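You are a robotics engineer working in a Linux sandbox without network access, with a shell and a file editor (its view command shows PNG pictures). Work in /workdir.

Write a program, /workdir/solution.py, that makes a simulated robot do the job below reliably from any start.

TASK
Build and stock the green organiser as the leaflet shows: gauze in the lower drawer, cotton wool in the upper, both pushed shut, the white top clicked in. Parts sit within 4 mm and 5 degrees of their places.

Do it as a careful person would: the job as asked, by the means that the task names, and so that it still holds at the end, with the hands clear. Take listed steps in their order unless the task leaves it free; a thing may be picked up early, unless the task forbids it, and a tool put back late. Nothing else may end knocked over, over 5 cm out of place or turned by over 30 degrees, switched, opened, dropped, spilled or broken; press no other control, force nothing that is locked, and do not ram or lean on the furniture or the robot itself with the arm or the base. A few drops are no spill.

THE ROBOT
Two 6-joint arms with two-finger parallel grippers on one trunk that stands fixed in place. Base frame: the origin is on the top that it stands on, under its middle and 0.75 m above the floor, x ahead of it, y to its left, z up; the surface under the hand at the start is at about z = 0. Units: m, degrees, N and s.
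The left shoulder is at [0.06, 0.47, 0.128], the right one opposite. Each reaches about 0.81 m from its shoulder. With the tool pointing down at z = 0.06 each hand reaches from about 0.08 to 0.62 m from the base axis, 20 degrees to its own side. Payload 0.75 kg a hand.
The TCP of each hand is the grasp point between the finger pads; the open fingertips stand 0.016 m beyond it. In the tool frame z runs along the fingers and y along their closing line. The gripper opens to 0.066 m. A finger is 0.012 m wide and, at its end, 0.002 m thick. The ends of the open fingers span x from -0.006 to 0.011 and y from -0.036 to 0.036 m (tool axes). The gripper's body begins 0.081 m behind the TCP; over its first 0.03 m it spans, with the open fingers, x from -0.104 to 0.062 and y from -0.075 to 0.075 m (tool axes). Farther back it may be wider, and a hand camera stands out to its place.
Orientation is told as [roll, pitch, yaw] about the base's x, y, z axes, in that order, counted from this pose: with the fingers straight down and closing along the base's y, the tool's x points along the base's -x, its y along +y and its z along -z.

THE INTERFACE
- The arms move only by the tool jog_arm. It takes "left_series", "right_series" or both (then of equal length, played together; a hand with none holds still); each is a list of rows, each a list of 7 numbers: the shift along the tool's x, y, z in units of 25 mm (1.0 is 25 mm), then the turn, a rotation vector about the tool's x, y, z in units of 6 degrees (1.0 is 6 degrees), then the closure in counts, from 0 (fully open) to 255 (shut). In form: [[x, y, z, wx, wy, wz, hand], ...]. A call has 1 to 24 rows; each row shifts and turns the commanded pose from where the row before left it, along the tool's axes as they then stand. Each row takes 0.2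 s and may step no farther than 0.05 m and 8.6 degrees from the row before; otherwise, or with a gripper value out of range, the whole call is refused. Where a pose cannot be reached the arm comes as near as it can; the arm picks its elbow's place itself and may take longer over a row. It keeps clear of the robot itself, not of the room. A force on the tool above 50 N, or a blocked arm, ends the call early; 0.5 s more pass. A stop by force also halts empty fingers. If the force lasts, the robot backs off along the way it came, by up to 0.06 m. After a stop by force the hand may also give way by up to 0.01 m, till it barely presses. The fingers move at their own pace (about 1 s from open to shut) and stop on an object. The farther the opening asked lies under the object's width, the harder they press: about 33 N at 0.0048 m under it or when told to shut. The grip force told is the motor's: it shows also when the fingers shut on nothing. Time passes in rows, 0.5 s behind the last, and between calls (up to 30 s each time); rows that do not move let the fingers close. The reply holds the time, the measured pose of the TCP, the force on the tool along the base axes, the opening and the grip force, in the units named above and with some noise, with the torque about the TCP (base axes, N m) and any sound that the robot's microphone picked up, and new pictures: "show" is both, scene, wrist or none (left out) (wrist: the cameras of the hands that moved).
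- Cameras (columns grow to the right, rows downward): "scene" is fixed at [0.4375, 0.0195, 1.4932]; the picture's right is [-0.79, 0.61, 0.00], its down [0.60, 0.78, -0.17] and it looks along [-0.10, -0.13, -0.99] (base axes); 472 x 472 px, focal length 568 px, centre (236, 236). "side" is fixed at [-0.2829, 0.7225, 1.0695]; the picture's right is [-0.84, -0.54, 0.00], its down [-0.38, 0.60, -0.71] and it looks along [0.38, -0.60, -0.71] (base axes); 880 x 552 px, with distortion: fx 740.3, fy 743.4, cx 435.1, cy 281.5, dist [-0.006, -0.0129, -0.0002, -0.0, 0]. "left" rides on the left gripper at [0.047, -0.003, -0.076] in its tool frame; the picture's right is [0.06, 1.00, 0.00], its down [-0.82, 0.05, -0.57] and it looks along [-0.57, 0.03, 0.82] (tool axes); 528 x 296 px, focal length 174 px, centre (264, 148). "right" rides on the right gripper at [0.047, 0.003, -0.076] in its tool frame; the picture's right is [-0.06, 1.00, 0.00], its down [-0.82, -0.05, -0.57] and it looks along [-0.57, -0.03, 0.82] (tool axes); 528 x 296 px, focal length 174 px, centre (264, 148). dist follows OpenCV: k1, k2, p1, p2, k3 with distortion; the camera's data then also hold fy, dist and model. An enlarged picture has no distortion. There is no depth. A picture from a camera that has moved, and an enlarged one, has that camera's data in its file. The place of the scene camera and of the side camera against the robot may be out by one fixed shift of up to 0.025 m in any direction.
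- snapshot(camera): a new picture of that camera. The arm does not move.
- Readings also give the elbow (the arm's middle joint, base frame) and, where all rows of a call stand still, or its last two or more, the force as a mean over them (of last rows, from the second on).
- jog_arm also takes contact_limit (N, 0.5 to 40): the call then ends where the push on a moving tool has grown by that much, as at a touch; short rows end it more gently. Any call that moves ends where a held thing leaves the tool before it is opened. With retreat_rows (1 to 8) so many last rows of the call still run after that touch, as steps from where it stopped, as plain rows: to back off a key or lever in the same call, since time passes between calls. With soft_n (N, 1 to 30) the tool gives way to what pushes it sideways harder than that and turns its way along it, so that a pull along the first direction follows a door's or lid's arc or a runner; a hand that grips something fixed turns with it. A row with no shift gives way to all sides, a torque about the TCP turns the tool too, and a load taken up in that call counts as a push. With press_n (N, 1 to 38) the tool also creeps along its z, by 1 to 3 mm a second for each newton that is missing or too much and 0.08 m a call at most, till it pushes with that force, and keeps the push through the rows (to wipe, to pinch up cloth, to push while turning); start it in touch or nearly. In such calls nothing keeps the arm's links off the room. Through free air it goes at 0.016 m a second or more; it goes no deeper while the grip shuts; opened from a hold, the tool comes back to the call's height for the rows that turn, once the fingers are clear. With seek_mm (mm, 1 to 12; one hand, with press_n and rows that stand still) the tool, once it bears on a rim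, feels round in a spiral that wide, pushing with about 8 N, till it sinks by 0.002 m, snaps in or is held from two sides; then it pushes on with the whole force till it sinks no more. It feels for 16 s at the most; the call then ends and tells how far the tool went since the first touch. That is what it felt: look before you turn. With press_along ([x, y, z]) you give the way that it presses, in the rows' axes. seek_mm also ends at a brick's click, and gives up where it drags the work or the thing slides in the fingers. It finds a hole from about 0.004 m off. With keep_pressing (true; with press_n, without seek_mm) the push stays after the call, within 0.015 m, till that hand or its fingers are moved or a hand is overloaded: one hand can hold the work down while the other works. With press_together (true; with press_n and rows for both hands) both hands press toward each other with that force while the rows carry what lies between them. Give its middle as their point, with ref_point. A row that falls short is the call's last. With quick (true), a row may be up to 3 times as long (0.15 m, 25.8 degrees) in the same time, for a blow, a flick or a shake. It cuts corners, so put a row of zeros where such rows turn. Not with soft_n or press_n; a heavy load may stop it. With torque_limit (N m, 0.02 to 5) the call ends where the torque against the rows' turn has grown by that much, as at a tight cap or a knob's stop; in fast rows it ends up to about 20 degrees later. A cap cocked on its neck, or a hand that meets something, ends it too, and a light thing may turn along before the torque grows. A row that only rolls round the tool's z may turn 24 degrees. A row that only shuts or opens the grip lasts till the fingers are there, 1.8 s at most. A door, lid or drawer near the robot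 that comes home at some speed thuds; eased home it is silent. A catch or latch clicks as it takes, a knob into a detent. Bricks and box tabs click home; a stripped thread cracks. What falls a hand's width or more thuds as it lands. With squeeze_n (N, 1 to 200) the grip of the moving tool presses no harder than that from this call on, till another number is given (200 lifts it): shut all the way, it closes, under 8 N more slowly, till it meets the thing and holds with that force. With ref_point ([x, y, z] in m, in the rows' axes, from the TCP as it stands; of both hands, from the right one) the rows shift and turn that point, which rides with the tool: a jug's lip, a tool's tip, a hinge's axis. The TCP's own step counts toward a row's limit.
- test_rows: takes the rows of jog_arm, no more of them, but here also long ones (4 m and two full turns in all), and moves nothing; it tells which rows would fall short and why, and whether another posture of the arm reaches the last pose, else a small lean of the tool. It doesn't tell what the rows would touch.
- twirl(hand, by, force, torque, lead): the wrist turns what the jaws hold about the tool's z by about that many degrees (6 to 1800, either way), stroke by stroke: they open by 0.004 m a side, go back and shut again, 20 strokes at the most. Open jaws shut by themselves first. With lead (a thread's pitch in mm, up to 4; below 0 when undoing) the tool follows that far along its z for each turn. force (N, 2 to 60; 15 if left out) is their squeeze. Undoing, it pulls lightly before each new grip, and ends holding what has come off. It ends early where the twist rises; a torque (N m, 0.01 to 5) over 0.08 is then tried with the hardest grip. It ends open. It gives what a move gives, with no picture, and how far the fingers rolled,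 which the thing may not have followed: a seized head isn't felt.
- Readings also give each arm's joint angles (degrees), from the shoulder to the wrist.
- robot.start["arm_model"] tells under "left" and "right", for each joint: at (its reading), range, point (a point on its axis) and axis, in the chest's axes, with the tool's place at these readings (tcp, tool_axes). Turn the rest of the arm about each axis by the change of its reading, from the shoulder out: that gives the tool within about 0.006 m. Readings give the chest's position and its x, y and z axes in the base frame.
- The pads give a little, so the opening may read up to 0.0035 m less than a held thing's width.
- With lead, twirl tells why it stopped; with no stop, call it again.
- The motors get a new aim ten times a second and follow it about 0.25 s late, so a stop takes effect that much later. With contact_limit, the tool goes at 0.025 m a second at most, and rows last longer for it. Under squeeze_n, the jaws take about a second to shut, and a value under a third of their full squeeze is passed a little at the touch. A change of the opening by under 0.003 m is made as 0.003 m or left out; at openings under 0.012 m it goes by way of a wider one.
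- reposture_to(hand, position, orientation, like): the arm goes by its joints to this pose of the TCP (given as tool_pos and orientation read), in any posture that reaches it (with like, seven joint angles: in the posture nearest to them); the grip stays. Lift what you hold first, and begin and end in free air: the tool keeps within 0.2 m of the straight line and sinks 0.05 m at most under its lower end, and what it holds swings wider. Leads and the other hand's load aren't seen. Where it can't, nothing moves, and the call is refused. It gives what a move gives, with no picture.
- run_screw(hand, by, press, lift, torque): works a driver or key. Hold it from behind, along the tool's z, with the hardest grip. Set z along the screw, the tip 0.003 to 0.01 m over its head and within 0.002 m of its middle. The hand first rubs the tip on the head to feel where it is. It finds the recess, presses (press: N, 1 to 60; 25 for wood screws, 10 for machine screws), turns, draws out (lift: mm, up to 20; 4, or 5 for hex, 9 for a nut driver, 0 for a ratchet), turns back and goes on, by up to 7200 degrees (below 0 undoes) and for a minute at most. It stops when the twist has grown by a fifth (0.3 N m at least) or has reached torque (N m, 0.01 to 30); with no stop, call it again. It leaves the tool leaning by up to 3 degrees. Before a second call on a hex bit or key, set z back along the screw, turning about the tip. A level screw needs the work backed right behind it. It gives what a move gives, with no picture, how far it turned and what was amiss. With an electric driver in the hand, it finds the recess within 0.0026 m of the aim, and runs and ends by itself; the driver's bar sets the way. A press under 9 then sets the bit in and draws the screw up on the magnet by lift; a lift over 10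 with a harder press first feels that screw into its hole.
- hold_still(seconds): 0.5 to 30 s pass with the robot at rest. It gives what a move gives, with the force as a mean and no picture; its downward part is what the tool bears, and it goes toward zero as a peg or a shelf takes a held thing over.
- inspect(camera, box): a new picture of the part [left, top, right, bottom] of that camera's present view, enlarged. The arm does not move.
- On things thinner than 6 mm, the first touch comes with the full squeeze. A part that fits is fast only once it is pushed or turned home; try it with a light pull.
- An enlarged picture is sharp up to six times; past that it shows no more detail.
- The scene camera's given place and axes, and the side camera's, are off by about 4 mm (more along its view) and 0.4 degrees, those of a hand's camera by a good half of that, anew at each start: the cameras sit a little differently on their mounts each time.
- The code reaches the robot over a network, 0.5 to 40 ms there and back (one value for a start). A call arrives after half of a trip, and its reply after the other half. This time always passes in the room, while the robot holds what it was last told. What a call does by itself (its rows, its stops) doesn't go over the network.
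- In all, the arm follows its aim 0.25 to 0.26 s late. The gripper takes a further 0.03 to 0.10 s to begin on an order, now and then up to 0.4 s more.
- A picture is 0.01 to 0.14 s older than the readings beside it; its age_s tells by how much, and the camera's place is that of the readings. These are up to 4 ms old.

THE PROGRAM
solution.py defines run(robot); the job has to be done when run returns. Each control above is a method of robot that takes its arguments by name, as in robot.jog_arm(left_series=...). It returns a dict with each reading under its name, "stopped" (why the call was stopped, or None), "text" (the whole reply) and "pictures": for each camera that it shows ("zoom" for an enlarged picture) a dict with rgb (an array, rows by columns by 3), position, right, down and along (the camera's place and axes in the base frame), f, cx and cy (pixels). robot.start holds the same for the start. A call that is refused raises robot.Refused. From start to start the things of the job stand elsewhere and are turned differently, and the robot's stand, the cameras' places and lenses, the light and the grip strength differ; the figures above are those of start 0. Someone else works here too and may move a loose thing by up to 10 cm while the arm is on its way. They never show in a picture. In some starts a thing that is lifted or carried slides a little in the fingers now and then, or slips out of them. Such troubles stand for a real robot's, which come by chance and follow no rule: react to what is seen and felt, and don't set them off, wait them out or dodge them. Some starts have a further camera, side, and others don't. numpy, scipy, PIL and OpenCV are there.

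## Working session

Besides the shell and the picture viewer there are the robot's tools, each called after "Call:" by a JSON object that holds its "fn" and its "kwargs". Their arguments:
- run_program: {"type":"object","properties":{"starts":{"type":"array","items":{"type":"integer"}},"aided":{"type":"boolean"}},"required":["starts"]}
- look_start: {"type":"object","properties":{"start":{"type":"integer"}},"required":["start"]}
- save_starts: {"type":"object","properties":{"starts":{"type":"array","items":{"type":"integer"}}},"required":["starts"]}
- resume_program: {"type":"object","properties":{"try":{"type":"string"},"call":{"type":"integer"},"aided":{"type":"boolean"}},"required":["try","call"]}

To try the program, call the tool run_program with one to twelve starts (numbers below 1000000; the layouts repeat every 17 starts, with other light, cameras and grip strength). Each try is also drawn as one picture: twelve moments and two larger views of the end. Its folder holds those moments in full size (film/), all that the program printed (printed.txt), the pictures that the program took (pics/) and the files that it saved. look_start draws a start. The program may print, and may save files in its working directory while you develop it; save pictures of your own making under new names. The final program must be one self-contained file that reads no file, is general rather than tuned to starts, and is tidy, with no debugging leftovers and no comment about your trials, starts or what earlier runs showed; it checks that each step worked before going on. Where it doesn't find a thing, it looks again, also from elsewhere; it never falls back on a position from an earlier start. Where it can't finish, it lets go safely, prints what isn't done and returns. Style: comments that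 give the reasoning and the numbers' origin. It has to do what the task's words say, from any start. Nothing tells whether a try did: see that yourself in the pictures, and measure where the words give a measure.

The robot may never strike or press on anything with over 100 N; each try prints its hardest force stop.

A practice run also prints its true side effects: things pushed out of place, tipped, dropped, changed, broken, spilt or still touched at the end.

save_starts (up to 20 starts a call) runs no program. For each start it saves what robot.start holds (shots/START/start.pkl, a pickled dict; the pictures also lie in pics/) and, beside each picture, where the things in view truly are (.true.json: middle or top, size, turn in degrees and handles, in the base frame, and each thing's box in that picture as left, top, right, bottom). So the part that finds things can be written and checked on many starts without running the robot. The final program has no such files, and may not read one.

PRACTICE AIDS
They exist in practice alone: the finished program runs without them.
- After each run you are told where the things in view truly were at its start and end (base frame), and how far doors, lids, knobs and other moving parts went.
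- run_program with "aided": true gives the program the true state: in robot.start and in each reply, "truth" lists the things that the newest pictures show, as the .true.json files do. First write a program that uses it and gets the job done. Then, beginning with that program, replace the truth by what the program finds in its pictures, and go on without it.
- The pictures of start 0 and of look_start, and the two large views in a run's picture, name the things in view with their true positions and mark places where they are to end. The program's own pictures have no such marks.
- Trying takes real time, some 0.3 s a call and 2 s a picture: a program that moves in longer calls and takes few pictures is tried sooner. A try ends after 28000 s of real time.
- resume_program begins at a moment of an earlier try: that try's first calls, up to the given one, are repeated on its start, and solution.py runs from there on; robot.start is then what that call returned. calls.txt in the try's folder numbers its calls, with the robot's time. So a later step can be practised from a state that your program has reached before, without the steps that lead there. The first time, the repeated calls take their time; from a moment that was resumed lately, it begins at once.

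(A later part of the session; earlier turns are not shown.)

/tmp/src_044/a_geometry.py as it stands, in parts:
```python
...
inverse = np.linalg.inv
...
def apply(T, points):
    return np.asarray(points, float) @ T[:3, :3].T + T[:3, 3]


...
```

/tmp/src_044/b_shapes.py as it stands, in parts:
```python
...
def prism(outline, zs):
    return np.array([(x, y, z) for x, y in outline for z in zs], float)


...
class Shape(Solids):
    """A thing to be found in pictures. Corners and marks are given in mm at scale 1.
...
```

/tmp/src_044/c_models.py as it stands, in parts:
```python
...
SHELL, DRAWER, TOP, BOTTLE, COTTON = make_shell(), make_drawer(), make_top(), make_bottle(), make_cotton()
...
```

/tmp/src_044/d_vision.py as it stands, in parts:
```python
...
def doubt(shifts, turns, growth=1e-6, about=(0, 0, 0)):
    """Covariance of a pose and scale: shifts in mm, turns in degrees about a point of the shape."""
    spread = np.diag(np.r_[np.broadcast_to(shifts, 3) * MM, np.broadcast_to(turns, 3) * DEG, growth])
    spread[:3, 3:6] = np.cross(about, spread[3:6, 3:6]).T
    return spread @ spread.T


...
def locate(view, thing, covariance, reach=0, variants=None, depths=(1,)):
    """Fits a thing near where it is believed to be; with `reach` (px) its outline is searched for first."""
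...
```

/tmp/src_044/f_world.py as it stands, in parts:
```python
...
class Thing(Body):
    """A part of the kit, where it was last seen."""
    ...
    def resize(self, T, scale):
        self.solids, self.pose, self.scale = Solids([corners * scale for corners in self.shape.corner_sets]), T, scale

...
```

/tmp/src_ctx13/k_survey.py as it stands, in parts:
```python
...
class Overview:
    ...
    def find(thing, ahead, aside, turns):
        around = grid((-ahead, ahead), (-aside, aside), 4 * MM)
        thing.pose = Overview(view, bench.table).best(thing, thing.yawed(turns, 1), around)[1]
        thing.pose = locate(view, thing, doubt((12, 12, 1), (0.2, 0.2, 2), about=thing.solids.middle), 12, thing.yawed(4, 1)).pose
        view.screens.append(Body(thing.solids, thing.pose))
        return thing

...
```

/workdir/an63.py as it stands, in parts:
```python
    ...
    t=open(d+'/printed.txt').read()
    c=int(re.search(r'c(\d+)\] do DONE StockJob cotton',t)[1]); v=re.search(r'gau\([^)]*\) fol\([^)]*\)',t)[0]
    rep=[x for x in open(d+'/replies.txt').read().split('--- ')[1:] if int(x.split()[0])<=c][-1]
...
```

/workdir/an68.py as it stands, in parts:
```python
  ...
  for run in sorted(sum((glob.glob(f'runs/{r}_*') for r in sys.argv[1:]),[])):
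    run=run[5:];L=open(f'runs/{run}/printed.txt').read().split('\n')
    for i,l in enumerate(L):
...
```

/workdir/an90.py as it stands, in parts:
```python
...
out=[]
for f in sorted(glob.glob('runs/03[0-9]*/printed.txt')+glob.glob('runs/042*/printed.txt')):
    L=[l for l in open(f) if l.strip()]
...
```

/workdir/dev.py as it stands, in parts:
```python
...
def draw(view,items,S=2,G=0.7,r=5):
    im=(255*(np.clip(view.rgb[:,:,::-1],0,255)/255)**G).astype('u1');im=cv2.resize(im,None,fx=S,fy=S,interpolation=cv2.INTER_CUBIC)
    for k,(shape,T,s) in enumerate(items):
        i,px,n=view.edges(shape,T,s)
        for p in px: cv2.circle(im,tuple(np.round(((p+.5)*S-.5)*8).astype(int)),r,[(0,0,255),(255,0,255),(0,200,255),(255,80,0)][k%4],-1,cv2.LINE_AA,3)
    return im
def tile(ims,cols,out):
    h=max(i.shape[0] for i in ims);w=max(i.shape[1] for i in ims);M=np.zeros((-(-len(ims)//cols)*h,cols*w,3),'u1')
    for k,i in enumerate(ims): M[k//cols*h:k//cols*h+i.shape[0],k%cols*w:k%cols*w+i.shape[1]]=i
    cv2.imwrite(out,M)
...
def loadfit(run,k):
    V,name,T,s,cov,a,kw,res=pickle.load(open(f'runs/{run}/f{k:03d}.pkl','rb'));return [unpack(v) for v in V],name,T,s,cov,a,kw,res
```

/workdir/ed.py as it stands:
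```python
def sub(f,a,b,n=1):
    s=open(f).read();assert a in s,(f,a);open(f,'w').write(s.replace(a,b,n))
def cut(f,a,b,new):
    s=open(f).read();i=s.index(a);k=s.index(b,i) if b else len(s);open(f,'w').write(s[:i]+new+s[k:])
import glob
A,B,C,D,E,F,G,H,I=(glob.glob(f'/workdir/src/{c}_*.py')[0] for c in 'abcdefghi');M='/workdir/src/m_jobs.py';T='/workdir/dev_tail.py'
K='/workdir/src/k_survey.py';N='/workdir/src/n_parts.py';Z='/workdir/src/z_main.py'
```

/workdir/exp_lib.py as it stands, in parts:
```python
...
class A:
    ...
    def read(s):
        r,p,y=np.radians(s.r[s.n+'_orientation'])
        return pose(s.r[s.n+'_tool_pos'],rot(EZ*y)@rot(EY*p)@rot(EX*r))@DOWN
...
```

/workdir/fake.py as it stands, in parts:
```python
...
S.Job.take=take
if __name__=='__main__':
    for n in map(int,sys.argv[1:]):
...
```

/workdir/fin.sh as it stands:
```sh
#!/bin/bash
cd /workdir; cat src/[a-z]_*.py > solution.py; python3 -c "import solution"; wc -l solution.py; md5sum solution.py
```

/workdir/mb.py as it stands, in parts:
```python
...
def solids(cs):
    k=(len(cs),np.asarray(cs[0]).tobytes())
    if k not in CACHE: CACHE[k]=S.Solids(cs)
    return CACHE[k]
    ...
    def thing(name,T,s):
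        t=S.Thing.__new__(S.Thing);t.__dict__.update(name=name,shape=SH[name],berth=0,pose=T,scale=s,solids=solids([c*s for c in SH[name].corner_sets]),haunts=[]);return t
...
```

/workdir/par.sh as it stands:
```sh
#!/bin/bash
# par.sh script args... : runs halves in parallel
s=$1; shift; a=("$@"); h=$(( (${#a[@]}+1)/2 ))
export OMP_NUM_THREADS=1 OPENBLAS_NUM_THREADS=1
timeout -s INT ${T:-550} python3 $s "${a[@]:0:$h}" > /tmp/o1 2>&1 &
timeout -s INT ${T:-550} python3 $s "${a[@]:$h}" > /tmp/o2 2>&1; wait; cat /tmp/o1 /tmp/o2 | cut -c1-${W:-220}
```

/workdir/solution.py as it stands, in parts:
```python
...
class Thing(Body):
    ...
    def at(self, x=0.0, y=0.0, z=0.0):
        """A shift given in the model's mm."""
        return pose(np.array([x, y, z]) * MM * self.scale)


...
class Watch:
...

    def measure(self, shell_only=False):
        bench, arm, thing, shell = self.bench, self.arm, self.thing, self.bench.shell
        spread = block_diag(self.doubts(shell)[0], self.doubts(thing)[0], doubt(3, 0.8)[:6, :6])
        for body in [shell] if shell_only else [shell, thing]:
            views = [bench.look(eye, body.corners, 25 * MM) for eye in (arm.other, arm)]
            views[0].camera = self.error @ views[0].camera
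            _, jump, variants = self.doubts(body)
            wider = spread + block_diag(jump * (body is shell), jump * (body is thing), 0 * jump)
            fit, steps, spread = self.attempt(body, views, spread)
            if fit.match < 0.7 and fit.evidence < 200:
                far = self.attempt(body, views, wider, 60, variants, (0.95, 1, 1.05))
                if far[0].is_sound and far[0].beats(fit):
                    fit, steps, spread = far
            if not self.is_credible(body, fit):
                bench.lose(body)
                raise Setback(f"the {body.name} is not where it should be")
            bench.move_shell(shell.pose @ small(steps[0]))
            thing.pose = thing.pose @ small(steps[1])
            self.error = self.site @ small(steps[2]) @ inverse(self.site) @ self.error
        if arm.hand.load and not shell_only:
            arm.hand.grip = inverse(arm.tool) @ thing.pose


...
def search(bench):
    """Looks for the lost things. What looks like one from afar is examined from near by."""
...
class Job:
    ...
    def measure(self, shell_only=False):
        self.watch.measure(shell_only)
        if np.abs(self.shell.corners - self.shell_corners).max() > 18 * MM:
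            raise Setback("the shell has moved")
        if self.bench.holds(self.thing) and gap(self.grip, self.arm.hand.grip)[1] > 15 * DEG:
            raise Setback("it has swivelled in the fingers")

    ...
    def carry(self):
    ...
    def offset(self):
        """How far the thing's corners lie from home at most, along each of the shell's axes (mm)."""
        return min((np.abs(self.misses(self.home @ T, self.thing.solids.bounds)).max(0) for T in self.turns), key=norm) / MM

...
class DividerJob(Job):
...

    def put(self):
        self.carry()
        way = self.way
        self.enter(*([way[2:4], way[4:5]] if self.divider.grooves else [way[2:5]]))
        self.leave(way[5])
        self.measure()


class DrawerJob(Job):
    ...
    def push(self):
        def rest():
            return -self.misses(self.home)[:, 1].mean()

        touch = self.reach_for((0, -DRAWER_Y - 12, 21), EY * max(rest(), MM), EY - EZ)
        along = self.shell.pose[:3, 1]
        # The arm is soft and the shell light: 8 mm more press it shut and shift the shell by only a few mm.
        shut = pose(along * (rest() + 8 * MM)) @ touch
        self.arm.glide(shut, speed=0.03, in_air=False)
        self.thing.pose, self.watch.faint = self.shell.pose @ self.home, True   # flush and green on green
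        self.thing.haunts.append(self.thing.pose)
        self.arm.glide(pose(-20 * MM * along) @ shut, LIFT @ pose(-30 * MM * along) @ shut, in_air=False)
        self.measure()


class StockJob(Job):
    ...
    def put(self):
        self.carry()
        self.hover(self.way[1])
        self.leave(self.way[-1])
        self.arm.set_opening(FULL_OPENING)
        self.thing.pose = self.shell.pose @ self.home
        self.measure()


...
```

```bash
cd /workdir && sed -n 1,50p solution.py; grep -n -i "truth\|open(\|pickle\|imwrite\|debug\|start [0-9]\|trial\|earlier run\|TODO" solution.py; python3 -m pyflakes solution.py 2>&1 | head; ls runs/044_start265/film runs/044_start265/pics | head -30; ls runs/044_start265/pics/*.png | wc -l
```

```text
"""Builds and stocks the green desk organiser.

The leaflet's order is: the long dividers, the short dividers, the lower drawer, the gauze (from above,
into the shut drawer), the upper drawer, the cotton wool, and then the bottle and the white top.

The parts have a millimetre or two of play, while arms and cameras are out by ten times that. So:
1. The shell is found by the scene camera. Both hands then look at it from many postures, which gives its
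   size, the table's height, the offsets of the joints and the true places of the cameras.
2. Each part is found from afar by outline and colour, and measured from near by, where the edges of
   its model are fitted to the picture.
3. For each step, the arm, the grasp and the way are chosen together, against a model of all that stands
   around. If there are none, whatever is in the way is moved first.
4. While one hand puts a part in, both hands' cameras measure it against the shell, before it enters
   and after it is let go. After any setback, all things are looked for anew and the step is taken up again.

Lengths are in m and angles in radians, unless mm or degrees are named.
"""

import copy
import itertools
import math
from contextlib import contextmanager, suppress
from dataclasses import dataclass
from functools import cached_property, lru_cache

import cv2
import numpy as np
from scipy import ndimage
from scipy.linalg import block_diag, eigh
from scipy.optimize import least_squares
from scipy.spatial import ConvexHull
from scipy.spatial.transform import Rotation

MM = 0.001
DEG = math.pi / 180
EX, EY, EZ = np.eye(3)
inverse = np.linalg.inv


class Setback(Exception):
    """A step did not go as planned; the message tells what was seen."""


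# --------------------------------------------------------------------------------------
# Poses (4 x 4 matrices)
# --------------------------------------------------------------------------------------

def rot(vector):
    return cv2.Rodrigues(np.asarray(vector, float))[0]

python3.13: No module named pyflakes
runs/044_start265/film:
00_0s.png
01_52s.png
02_101s.png
03_153s.png
04_227s.png
05_320s.png
06_402s.png
07_557s.png
08_775s.png
09_958s.png
10_1120s.png
11_1298s.png

runs/044_start265/pics:
000_left.json
000_left.png
000_right.json
000_right.png
000_scene.json
000_scene.png
000_side.json
000_side.png
001_zoom.json
001_zoom.png
007_zoom.json
007_zoom.png
008_zoom.json
008_zoom.png
012_zoom.json
351
```

```bash
cd /workdir && cp solution.py /tmp/solution_044.py && rm -rf /tmp/src_044 && cp -r src /tmp/src_044 && cat > an92.py <<'EOF'
"""where the stock lands against where it hovered and how the hand was tilted"""
import re,glob,numpy as np
from scipy.spatial.transform import Rotation as Ro
for name in('cotton wool','gauze'):
  out=[]
  for f in sorted(glob.glob('runs/03[3-9]*/printed.txt')+glob.glob('runs/04[2-9]*/printed.txt')):
    txt=open(f).read();e=txt.find('DONE StockJob '+name)
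    if e<0: continue
    seg=txt[txt.rfind('plan StockJob '+name,0,e):e]
    z=np.array(re.search(r' z \[([^]]*)\]',seg)[1].split(),float);at=np.array(re.search(r' at \[([^]]*)\]',seg)[1].split(),float)
    M=[(np.array(a.split(),float),np.array(b.split(),float)) for a,b in re.findall(r'measure \[([^]]*)\].*ERR \[([^]]*)\]',seg)]
    if len(M)<2: continue
    (p,ep),(q,eq)=M[-2:];sg=1 if abs(p[5])<90 else -1
    out.append((z[1]*sg,at[1]*sg,p[1],-ep[1],q[1],q[1]-eq[1]+1.3,q[0]-eq[0]+74.35,int(f.split('start')[1].split('/')[0])))
  out=np.array(sorted(out));np.set_printoptions(precision=1,suppress=True,linewidth=150)
  print(name,len(out),'mean',out[:,5].mean().round(1),'sd',out[:,5].std().round(1))
  if 'cotton' in name: print('tilt_y*10 grip_y hover_y grip_err seen_y true_dy true_dx start');out[:,0]*=10;print(out)
EOF
python3 an92.py; sed -n '/^def make_cotton/,/^$/p' src/c_models.py
```

```text
cotton wool 40 mean 1.7 sd 2.1
tilt_y*10 grip_y hover_y grip_err seen_y true_dy true_dx start
[[ -0.   -0.   -1.7   0.2  -1.8  -1.1  -0.2 242. ]
 [ -0.   -0.   -1.2  -2.5  -2.9  -2.3   1.  159. ]
 [ -0.   -0.   -0.6  -3.8  -4.3  -2.6   2.4 227. ]
 [  1.7  -2.8  -1.6   3.6  -1.5   3.4  -0.3 225. ]
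 [  1.7  -2.8  -1.3   0.2  -2.3   1.5  -0.9 221. ]
 [  1.7  -2.8  -0.2   3.   -0.7   3.3  -1.7 226. ]
 [  1.7  -2.8  -0.2   2.2  -1.4   2.2  -1.7 224. ]
 [  1.7  -2.8  -0.1  -3.3  -2.4  -1.    0.5 217. ]
 [  3.4  -5.5  -2.4   7.2   2.7   5.1  -0.7 248. ]
 [  3.4  -5.5  -2.1   4.   -1.1   2.1  -0.1 182. ]
 [  3.4  -5.5  -2.    0.    0.2   0.3   1.6 246. ]
 [  3.4  -5.5  -1.8   0.4  -2.1  -1.1  -2.2 247. ]
 [  3.4  -5.5  -1.5   4.    1.8   4.2  -2.3 219. ]
 [  3.4  -5.5  -1.4   0.9  -1.8   2.    0.4 250. ]
 [  3.4  -5.5  -1.3   2.6   0.3   4.   -0.9 254. ]
 [  3.4  -5.5  -1.3   0.2  -1.3   0.5  -1.5 188. ]
 [  3.4  -5.5  -1.1  -0.6  -2.3   0.7   0.8 143. ]
 [  3.4  -5.5  -1.1  -0.3  -1.4   1.5  -1.2 249. ]
 [  3.4  -5.5  -1.    2.7   0.    3.4   0.1 203. ]
 [  3.4  -5.5  -1.    3.8   3.2   5.1   0.1 195. ]
 [  3.4  -5.5  -0.9  -0.8  -4.5  -2.   -2.  232. ]
 [  3.4  -5.5  -0.6   2.   -1.6   2.2   1.1 200. ]
 [  3.4  -5.5  -0.6   4.7  -0.2   4.    0.5 220. ]
 [  3.4  -5.5  -0.3   3.3  -0.8   3.1   1.1 214. ]
 [  3.4  -5.5  -0.1   1.   -1.2   2.2  -2.  194. ]
 [  3.4  -5.5  -0.    5.   -0.7   5.3   0.2 231. ]
 [  3.4  -5.5   0.2   4.1  -0.3   4.5   1.4 229. ]
 [  3.4  -5.5   1.3   3.5  -1.7   1.    0.3 233. ]
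 [  5.  -18.6  -1.6   1.   -3.3  -0.6  -1.2 218. ]
 [  5.   -8.   -3.   -0.   -1.8   0.3   0.2 211. ]
 [  5.   -8.   -1.5  -0.2  -1.3   0.1   0.1 240. ]
 [  5.   -8.   -1.3   0.4  -0.8   0.3  -1.6 230. ]
 [  5.   -8.   -1.2   2.7  -1.3   3.    2.1 251. ]
 [  5.   -8.   -0.9   2.1  -0.2   0.6  -1.  223. ]
 [  5.   -8.   -0.6   0.2  -0.4   0.8  -2.4 253. ]
 [  5.   -8.   -0.6  -0.3  -1.    0.2   0.3 189. ]
 [  5.   -8.   -0.5   2.    1.    2.6  -0.5 213. ]
 [  5.   -8.   -0.2   0.2  -0.1   1.3  -3.2 228. ]
 [  5.   -8.    1.3   3.5  -0.3   4.5   1.2 216. ]
 [  6.4 -20.8  -1.    4.4  -1.6   1.7  -1.1 252. ]]
gauze 40 mean -0.4 sd 1.5
def make_cotton():
    outline = [(sx * x, sy * y) for sx in (-1, 1) for sy in (-1, 1) for x, y in ((23, 42), (20.5, 49), (13, 52))]
    return Shape([prism(outline, (0, 23))], "bright", rounded=True, roughness=1.2)
```

```bash
cd /workdir && for n in 263 265; do echo "== $n"; grep -n hold_still runs/044_start$n/calls.txt | cut -d: -f2 | awk '{printf "%s(%ds) ", $1,$2}'; echo; done; cat e215.py; cat mk.sh
```

```text
== 263
53(162s) 75(228s) 121(304s) 169(371s) 218(449s) 259(499s) 305(578s) 397(742s) 409(760s) 420(778s) 438(803s) 477(857s) 550(959s) 584(1013s) 632(1092s) 
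== 265
49(152s) 71(217s) 120(292s) 170(359s) 226(439s) 270(492s) 311(538s) 378(616s) 390(634s) 399(661s) 421(702s) 505(818s) 542(881s) 559(920s) 643(1042s) 678(1093s) 745(1175s) 
def main(robot):
    b = resumed(robot, '/workdir/runs/036_start215/s350.pkl')
    T = {t.name: t for t in b.things + b.lost}
    for job in (DrawerJob(b, T['lower drawer']), DrawerJob(b, T['upper drawer'], RAIL)): job.do()
    clear_view(b); verdict(robot)
#!/bin/bash
cd /workdir; 
cat src/[a-z]_*.py dev_truth.py dev_tail.py ${1:-e.py} > solution.py; python3 -c "import solution"
```

```bash
cd /workdir && cat > an93.py <<'EOF'
"""the last two sightings of the cotton before it is taken"""
exec(open('dev.py').read())
import re
def sightings(run):
    txt=open(f'runs/{run}/printed.txt').read();e=txt.find('DONE StockJob cotton')
    if e<0: return None
    seg=txt[txt.rfind('plan StockJob cotton',0,e):e]
    ks=[int(k) for k in re.findall(r'fit (\d+) cotton',seg.split('] take')[0])]
    M=[(np.array(a.split(),float),np.array(b.split(),float)) for a,b in re.findall(r'measure \[([^]]*)\].*ERR \[([^]]*)\]',seg)]
    return (ks,-M[-2][1][1]*(1 if abs(M[-2][0][5])<90 else -1)) if len(M)>1 and len(ks)>1 else None
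if __name__=='__main__':
    ims=[]
    for run in sys.argv[1:]:
        ks,err=sightings(run);print(run,ks,err)
        for k in ks[-2:]:
            V,name,T,s,cov,a,kw,res=loadfit(run,k)
            P=res.pose if hasattr(res,'pose') else res[0]
            im=draw(V[0],[(COTTON,P,s),(COTTON,T,s)],2,r=10);ims.append(cv2.resize(im,None,fx=700/im.shape[1],fy=700/im.shape[1],interpolation=cv2.INTER_AREA))
    tile(ims,2,'v/a.png')
EOF
python3 an93.py 042_start248 039_start231 042_start254
```

```text
042_start248 [223, 224] 7.15Traceback (most recent call last):
    m, n = a.shape[-2:]
    ^^^^
ValueError: not enough values to unpack (expected 2, got 1)

During handling of the above exception, another exception occurred:

Traceback (most recent call last):
  File "/workdir/an93.py", line 18, in <module>
    im=draw(V[0],[(COTTON,P,s),(COTTON,T,s)],2,r=10);ims.append(cv2.resize(im,None,fx=700/im.shape[1],fy=700/im.shape[1],interpolation=cv2.INTER_AREA))
  File "<string>", line 8, in draw
  File "/workdir/src/d_vision.py", line 56, in edges
    index = shape.edges_seen(apply(inverse(T), self.camera[:3, 3]) / scale)
                                   ~~~~~~~^^^
numpy.linalg.LinAlgError: 1-dimensional array given. Array must be at least two-dimensional
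```

View /workdir/v/a.png

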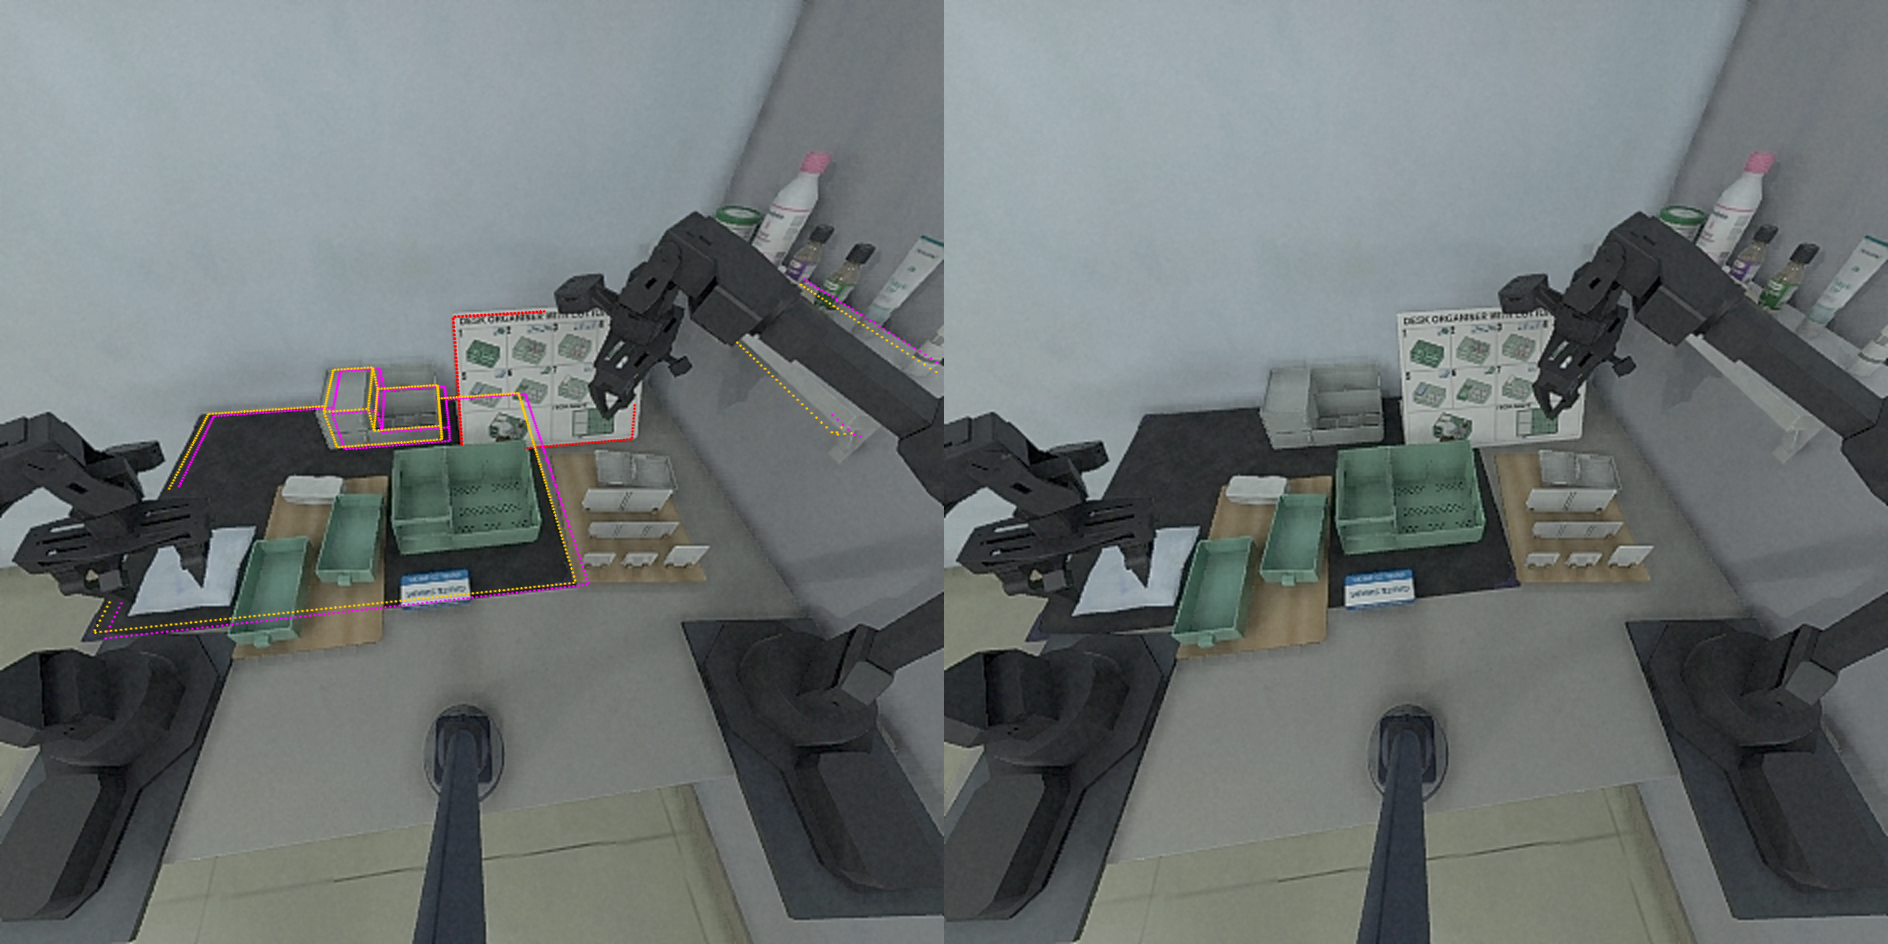

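```bash
cd /workdir && md5sum solution.py && cat sf.py && grep -n "f{" dev_tail.py | cut -c1-260
```

```text
e1a8fc311b1032254c28d936a51267f0  solution.py
"""show fits: sf.py run k1 k2 ... (env S scale, RAW=1 adds plain picture, COLS)"""
exec(open('dev.py').read())
SH=dict(shell=SHELL,rack=RACK,drawer=DRAWER,drawer2=DRAWER,gauze=GAUZE,cotton=COTTON,bottle=BOTTLE,top=TOP,**{d.name:d.shape for d in DIVIDERS})
SH.update({'cotton wool':COTTON,'lower drawer':DRAWER,'upper drawer':DRAWER,"dividers' board":RACK,'leaflet':LEAFLET,'workplace':WORKPLACE})
if __name__=='__main__':
    ims=[];S=float(os.environ.get('S',1.5))
    for k in map(int,sys.argv[2:]):
        V,name,T,s,cov,a,kw,res=loadfit(sys.argv[1],k)
        for v in V:
            if os.environ.get('RAW'): ims.append(draw(v,[],S,.55))
            ims.append(draw(v,[(SH[name],res,s)]+[(SH[name],T,s)]*bool(os.environ.get('PRIOR')),S,.55));cv2.putText(ims[-1],str(k),(4,16),0,.6,(0,255,255))
    tile(ims,int(os.environ.get('COLS',2)),'v/a.png')
31:    pickle.dump(([packed(view.without(thing))], thing.name, thing.pose, thing.scale, covariance, a, k, fit.pose), open(f'f{COUNT[1]:03d}.pkl', 'wb'))
41:    pickle.dump(([packed(v.without(thing)) for v in views], thing.name, thing.pose, thing.scale, covariance, a, {}, fit.pose), open(f'f{COUNT[1]:03d}.pkl', 'wb'))
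```

```bash
cd /workdir && sed -i "s/P=res.pose if hasattr(res,'pose') else res\[0\]/P=res/; s#v/a.png#v/cot1.png#" an93.py && python3 an93.py 042_start248 039_start231 042_start254 && ls -la v/cot1.png
```

```text
042_start248 [223, 224] 7.15
039_start231 [271, 272] 5.01
042_start254 [225, 226] 2.65
-rw-r--r-- 1 agent agent 1899550 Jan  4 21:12 v/cot1.png
```

View /workdir/v/cot1.png

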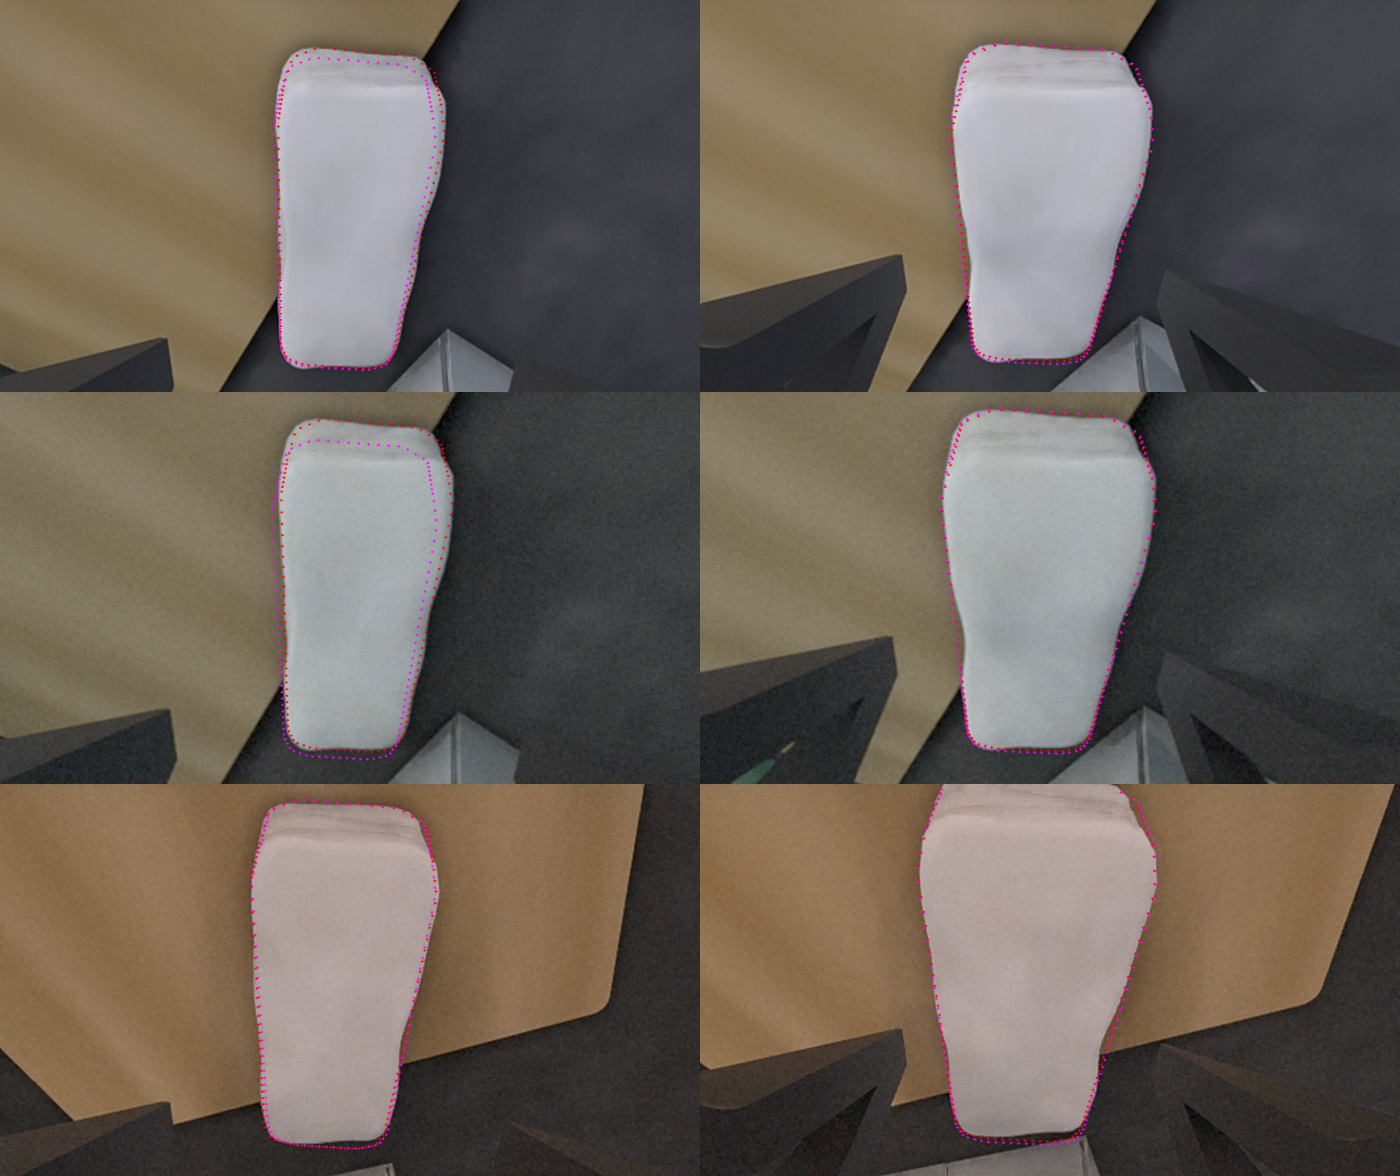

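```bash
cd /workdir && cat > an94.py <<'EOF'
"""cotton model variants against where it truly landed"""
exec(open('dev.py').read())
import re
cases=[]
for f in sorted(glob.glob('runs/03[3-9]*/printed.txt')+glob.glob('runs/042*/printed.txt')):
    run=f.split('/')[1];txt=open(f).read();e=txt.find('DONE StockJob cotton')
    if e<0: continue
    seg=txt[txt.rfind('plan StockJob cotton',0,e):e]
    ks=[int(k) for k in re.findall(r'fit (\d+) cotton',seg.split('] take')[0])]
    M=[(np.array(a.split(),float),np.array(b.split(),float)) for a,b in re.findall(r'measure \[([^]]*)\].*ERR \[([^]]*)\]',seg)]
    if len(M)<2 or len(ks)<2 or not os.path.exists(f'runs/{run}/f{ks[-1]:03d}.pkl'): continue
    (p,ep),(q,eq)=M[-2:]
    cases.append((run,[loadfit(run,k) for k in ks[-2:]],1 if abs(p[5])<90 else -1,q[1]-eq[1]-p[1]))
def model(h=23,c=0,L=52,cb=0):
    o=np.array([(sx*x,sy*(y+L-52)) for sx in(-1,1) for sy in(-1,1) for x,y in((23,42),(20.5,49),(13,52))])
    pts=[prism(o,(cb,h-c))]+[prism(o-np.sign(o)*(0,c),(h,))]*bool(c)+[prism(o-np.sign(o)*(0,cb),(0,))]*bool(cb)
    return Shape([np.vstack(pts)],"bright",rounded=True,roughness=1.2)
V_=[dict(),dict(h=21),dict(c=4),dict(L=50),dict(L=54),dict(lean=4),dict(h=21,lean=4),dict(cb=4),dict(first=1),dict(first=1,h=21),dict(h=25),dict(h=19)]
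for kw in V_[int(sys.argv[1])::2]:
    k=dict(kw);lean=k.pop('lean',1);first=k.pop('first',0);sh=model(**k);E=[]
    for run,fits,sg,err in cases:
        t=Thing('cotton wool',sh,fits[0][2],fits[0][3])
        for F,reach in list(zip(fits,(30,0)))[:2-first]:
            t.pose=locate(F[0][0],t,doubt((4,4,2),(lean,1,2),about=t.solids.middle),reach).pose
        E.append(err-sg*apply(inverse(fits[1][7]),t.centre)[1]*1e3)
    E=np.array(E);print(kw,len(E),'mean %.1f sd %.1f max %.1f'%(E.mean(),E.std(),np.abs(E).max()),flush=True)
EOF
./par.sh an94.py 0 1
```

```text
{} 40 mean 1.3 sd 2.1 max 6.2
{'c': 4} 40 mean 1.6 sd 2.1 max 6.6
{'L': 54} 40 mean -0.2 sd 3.2 max 6.4
{'h': 21, 'lean': 4} 40 mean 1.7 sd 2.1 max 6.9
{'first': 1} 40 mean 2.2 sd 2.1 max 7.1
{'h': 25} 40 mean 1.1 sd 2.1 max 5.6
{'h': 21} 40 mean 1.5 sd 2.2 max 6.8
{'L': 50} 40 mean 2.5 sd 2.9 max 8.5
{'lean': 4} 40 mean 1.4 sd 2.0 max 6.4
{'cb': 4} 40 mean 1.6 sd 2.4 max 7.5
{'first': 1, 'h': 21} 40 mean 2.2 sd 2.1 max 7.5
{'h': 19} 40 mean 1.7 sd 2.3 max 7.3
```

```bash
cd /workdir && pick(){ ls runs/044_start$1/pics/*.png | awk -F/ -v a=$2 -v b=$3 '{n=$NF+0; if(n>=a&&n<=b)print}'; }; sed -n '372,440p' runs/044_start263/calls.txt | awk '{printf "%s:%s ", $1, substr($4,1,4)}'; echo; python3 - $(pick 263 384 437) <<'EOF'
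import sys,cv2,numpy as np
fs=sys.argv[1:];print(len(fs));c=6;M=np.zeros((-(-len(fs)//c)*180,c*320,3),'u1')
for k,f in enumerate(fs):
    i=cv2.resize((255*(cv2.imread(f)/255)**.7).astype('u1'),(320,180),interpolation=cv2.INTER_AREA);cv2.putText(i,f.split('/')[-1][:-4],(3,14),0,.5,(0,255,255));M[k//c*180:k//c*180+180,k%c*320:k%c*320+320]=i
cv2.imwrite('v/d263.png',M)
EOF
```

```text
372:jog_ 373:jog_ 374:insp 375:insp 376:insp 377:insp 378:jog_ 379:jog_ 380:jog_ 381:insp 382:insp 383:insp 384:insp 385:jog_ 386:jog_ 387:jog_ 388:jog_ 389:jog_ 390:jog_ 391:jog_ 392:jog_ 393:insp 394:insp 395:insp 396:insp 397:hold 398:insp 399:jog_ 400:insp 401:jog_ 402:jog_ 403:jog_ 404:jog_ 405:insp 406:insp 407:insp 408:insp 409:hold 410:insp 411:jog_ 412:insp 413:jog_ 414:jog_ 415:jog_ 416:insp 417:insp 418:insp 419:insp 420:hold 421:insp 422:jog_ 423:insp 424:jog_ 425:jog_ 426:jog_ 427:insp 428:insp 429:insp 430:insp 431:jog_ 432:jog_ 433:jog_ 434:insp 435:insp 436:insp 437:insp 438:hold 439:insp 440:jog_ 
24
```

View /workdir/v/d263.png

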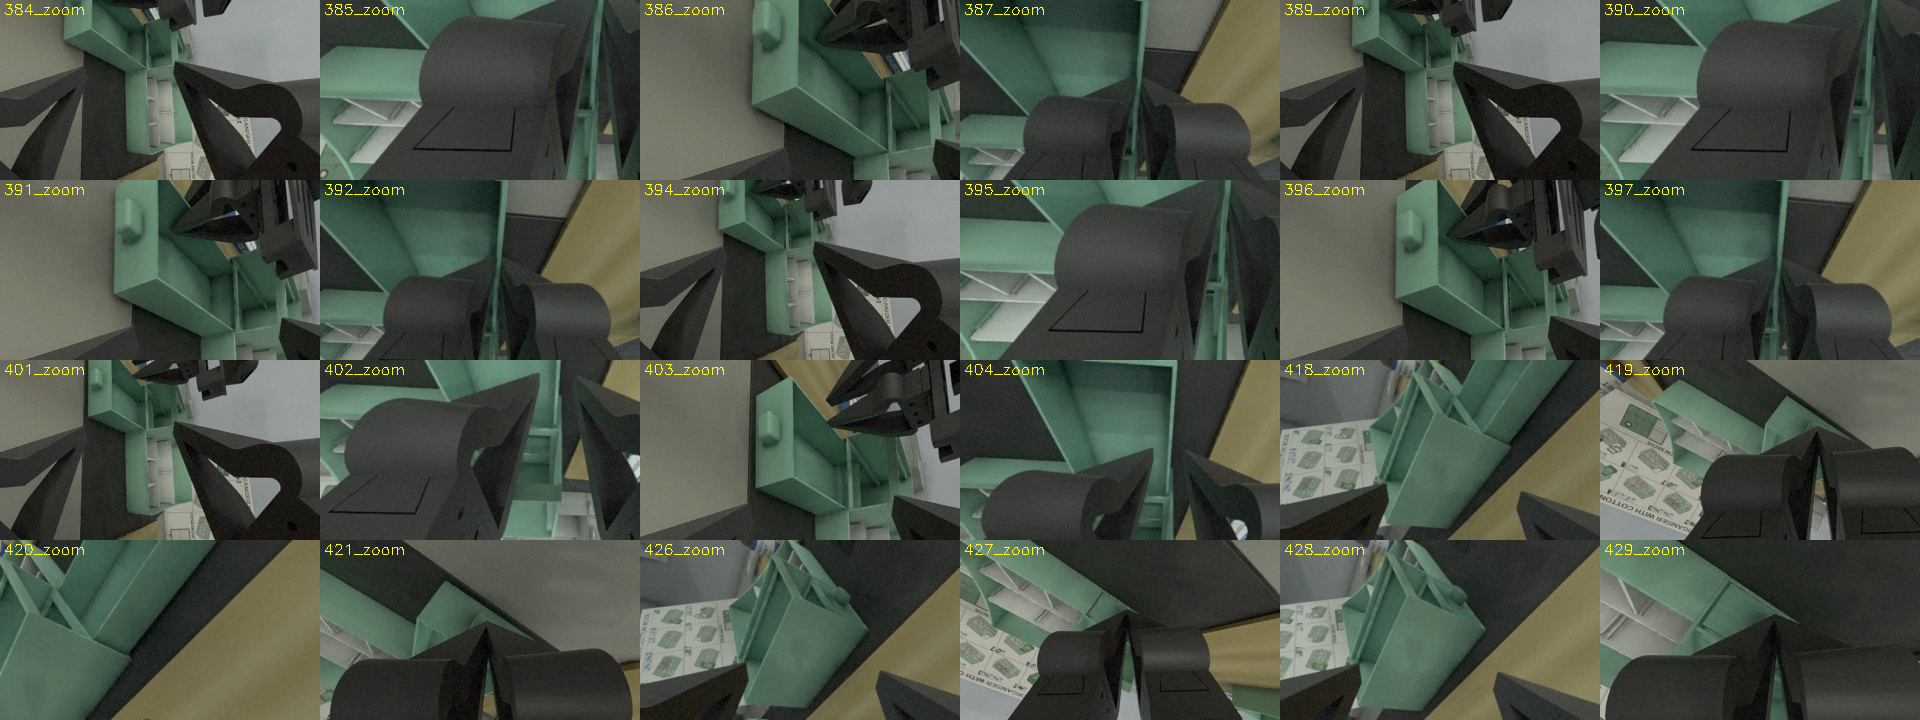

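```bash
cd /workdir && cat > pm.py <<'EOF'
"""pm.py run first last out [step]: the program's pictures"""
import sys,cv2,glob,numpy as np
r,a,b,o=sys.argv[1:5];fs=[f for f in sorted(glob.glob(f'runs/{r}/pics/*.png')) if int(a)<=int(f.split('/')[-1].split('_')[0])<=int(b)][::int((sys.argv[5:] or [1])[0])]
print(len(fs));c=6;M=np.zeros((-(-len(fs)//c)*180,c*320,3),'u1')
for k,f in enumerate(fs):
    i=cv2.resize((255*(cv2.imread(f)/255)**.7).astype('u1'),(320,180),interpolation=cv2.INTER_AREA);cv2.putText(i,f.split('/')[-1][:-4],(3,14),0,.5,(0,255,255));M[k//c*180:k//c*180+180,k%c*320:k%c*320+320]=i
cv2.imwrite(o,M)
EOF
python3 pm.py 044_start263 430 474 v/d263b.png; python3 pm.py 044_start265 358 470 v/d265.png 2
```

```text
19
20
```

View /workdir/v/d263b.png

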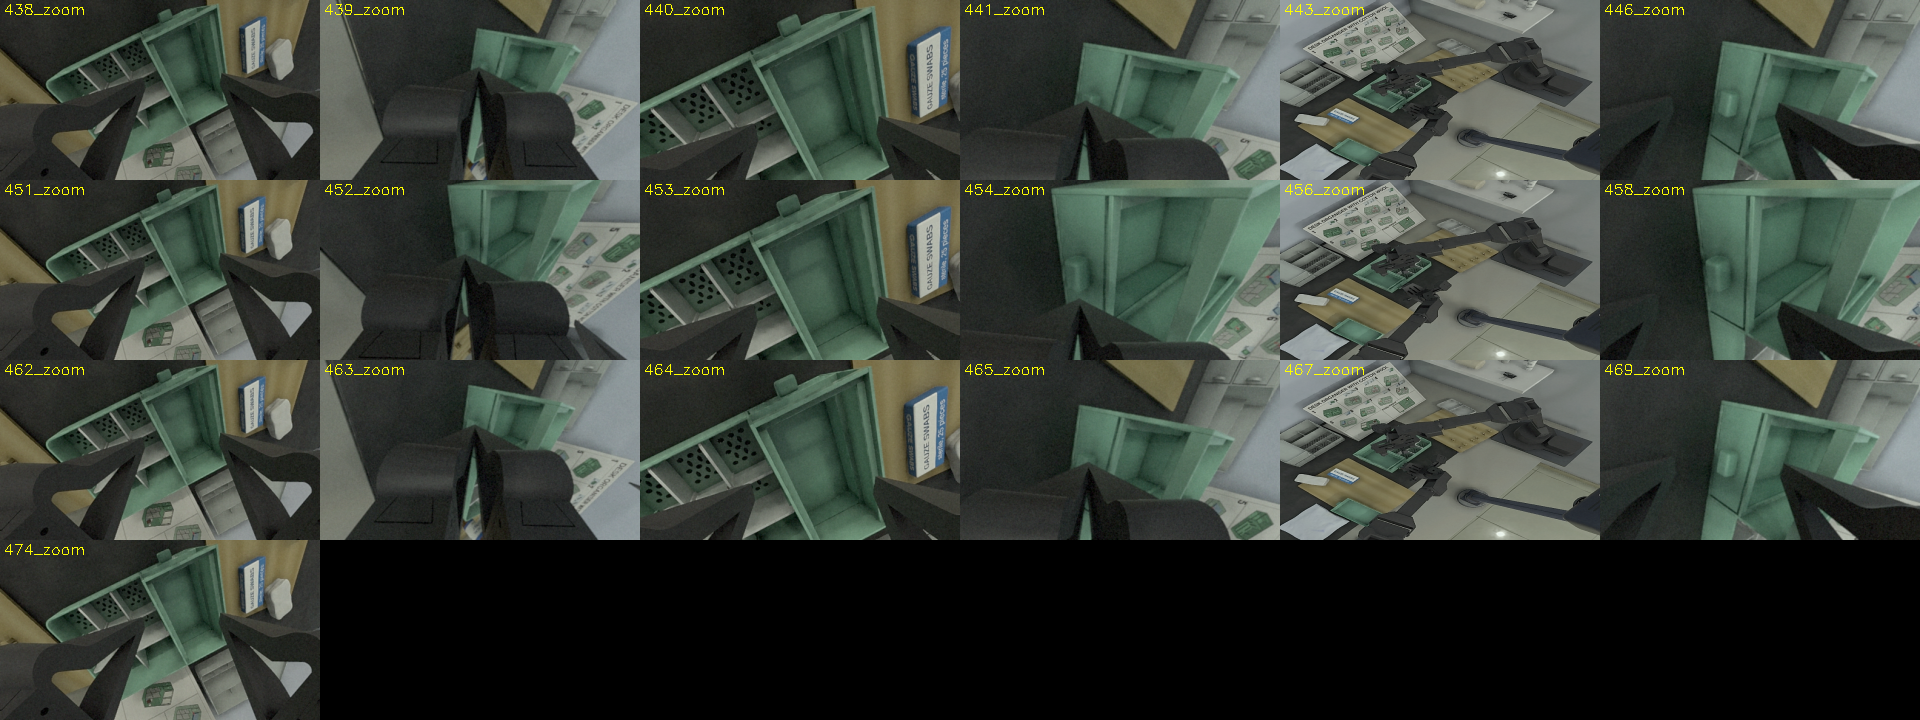

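View /workdir/v/d265.png

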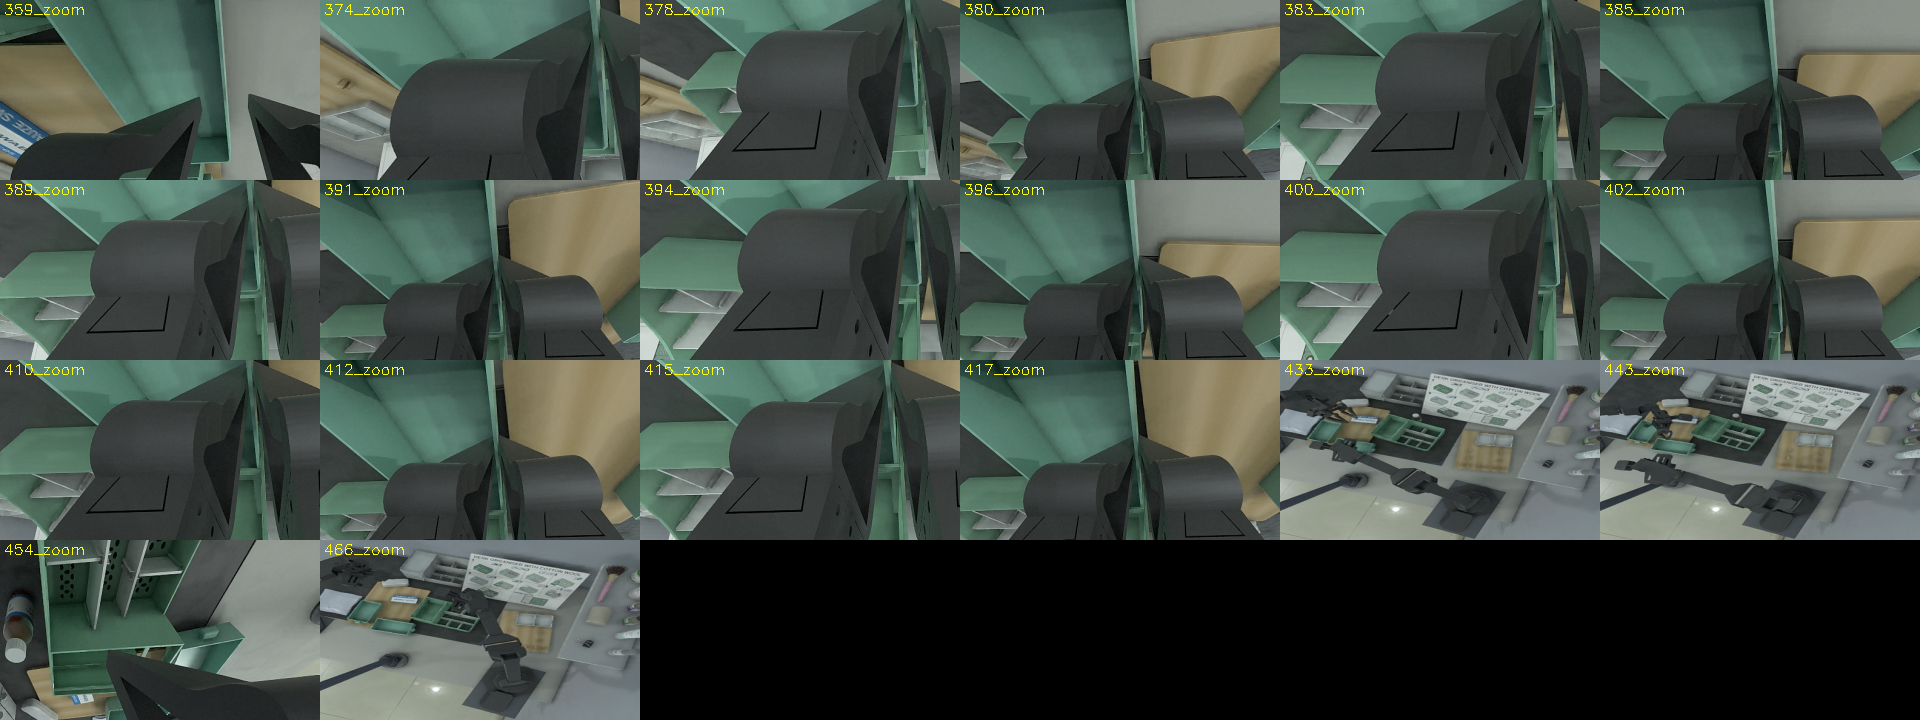

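```bash
cd /workdir && PYTHONPATH=. python3 - <<'EOF'
from ed import *
sub(N,'''    def put(self):
        self.carry()
        self.thing.haunts = [self.shell.pose @ self.way[-1]]
''','''    def measure(self, shell_only=False):
        self.watch.faint = self.offset()[1] < 15   # shut or nearly so, it is flush and green on green
        super().measure(shell_only)

    def put(self):
        self.carry()
        self.thing.haunts = [self.shell.pose @ self.way[-1]]
''')
sub(N,'''        self.thing.pose, self.watch.faint = self.shell.pose @ self.home, True   # flush and green on green
''','''        self.thing.pose = self.shell.pose @ self.home
''')
EOF
./fin.sh; awk 'length>130' solution.py; python3 -c "import solution"; diff /tmp/solution_044.py solution.py
```

```text
2618 solution.py
f9e494bce859da577dc5e28a008bcd96  solution.py
2278a2279,2282
>     def measure(self, shell_only=False):
>         self.watch.faint = self.offset()[1] < 15   # shut or nearly so, it is flush and green on green
>         super().measure(shell_only)
> 
2300c2304
<         self.thing.pose, self.watch.faint = self.shell.pose @ self.home, True   # flush and green on green
---
>         self.thing.pose = self.shell.pose @ self.home
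```

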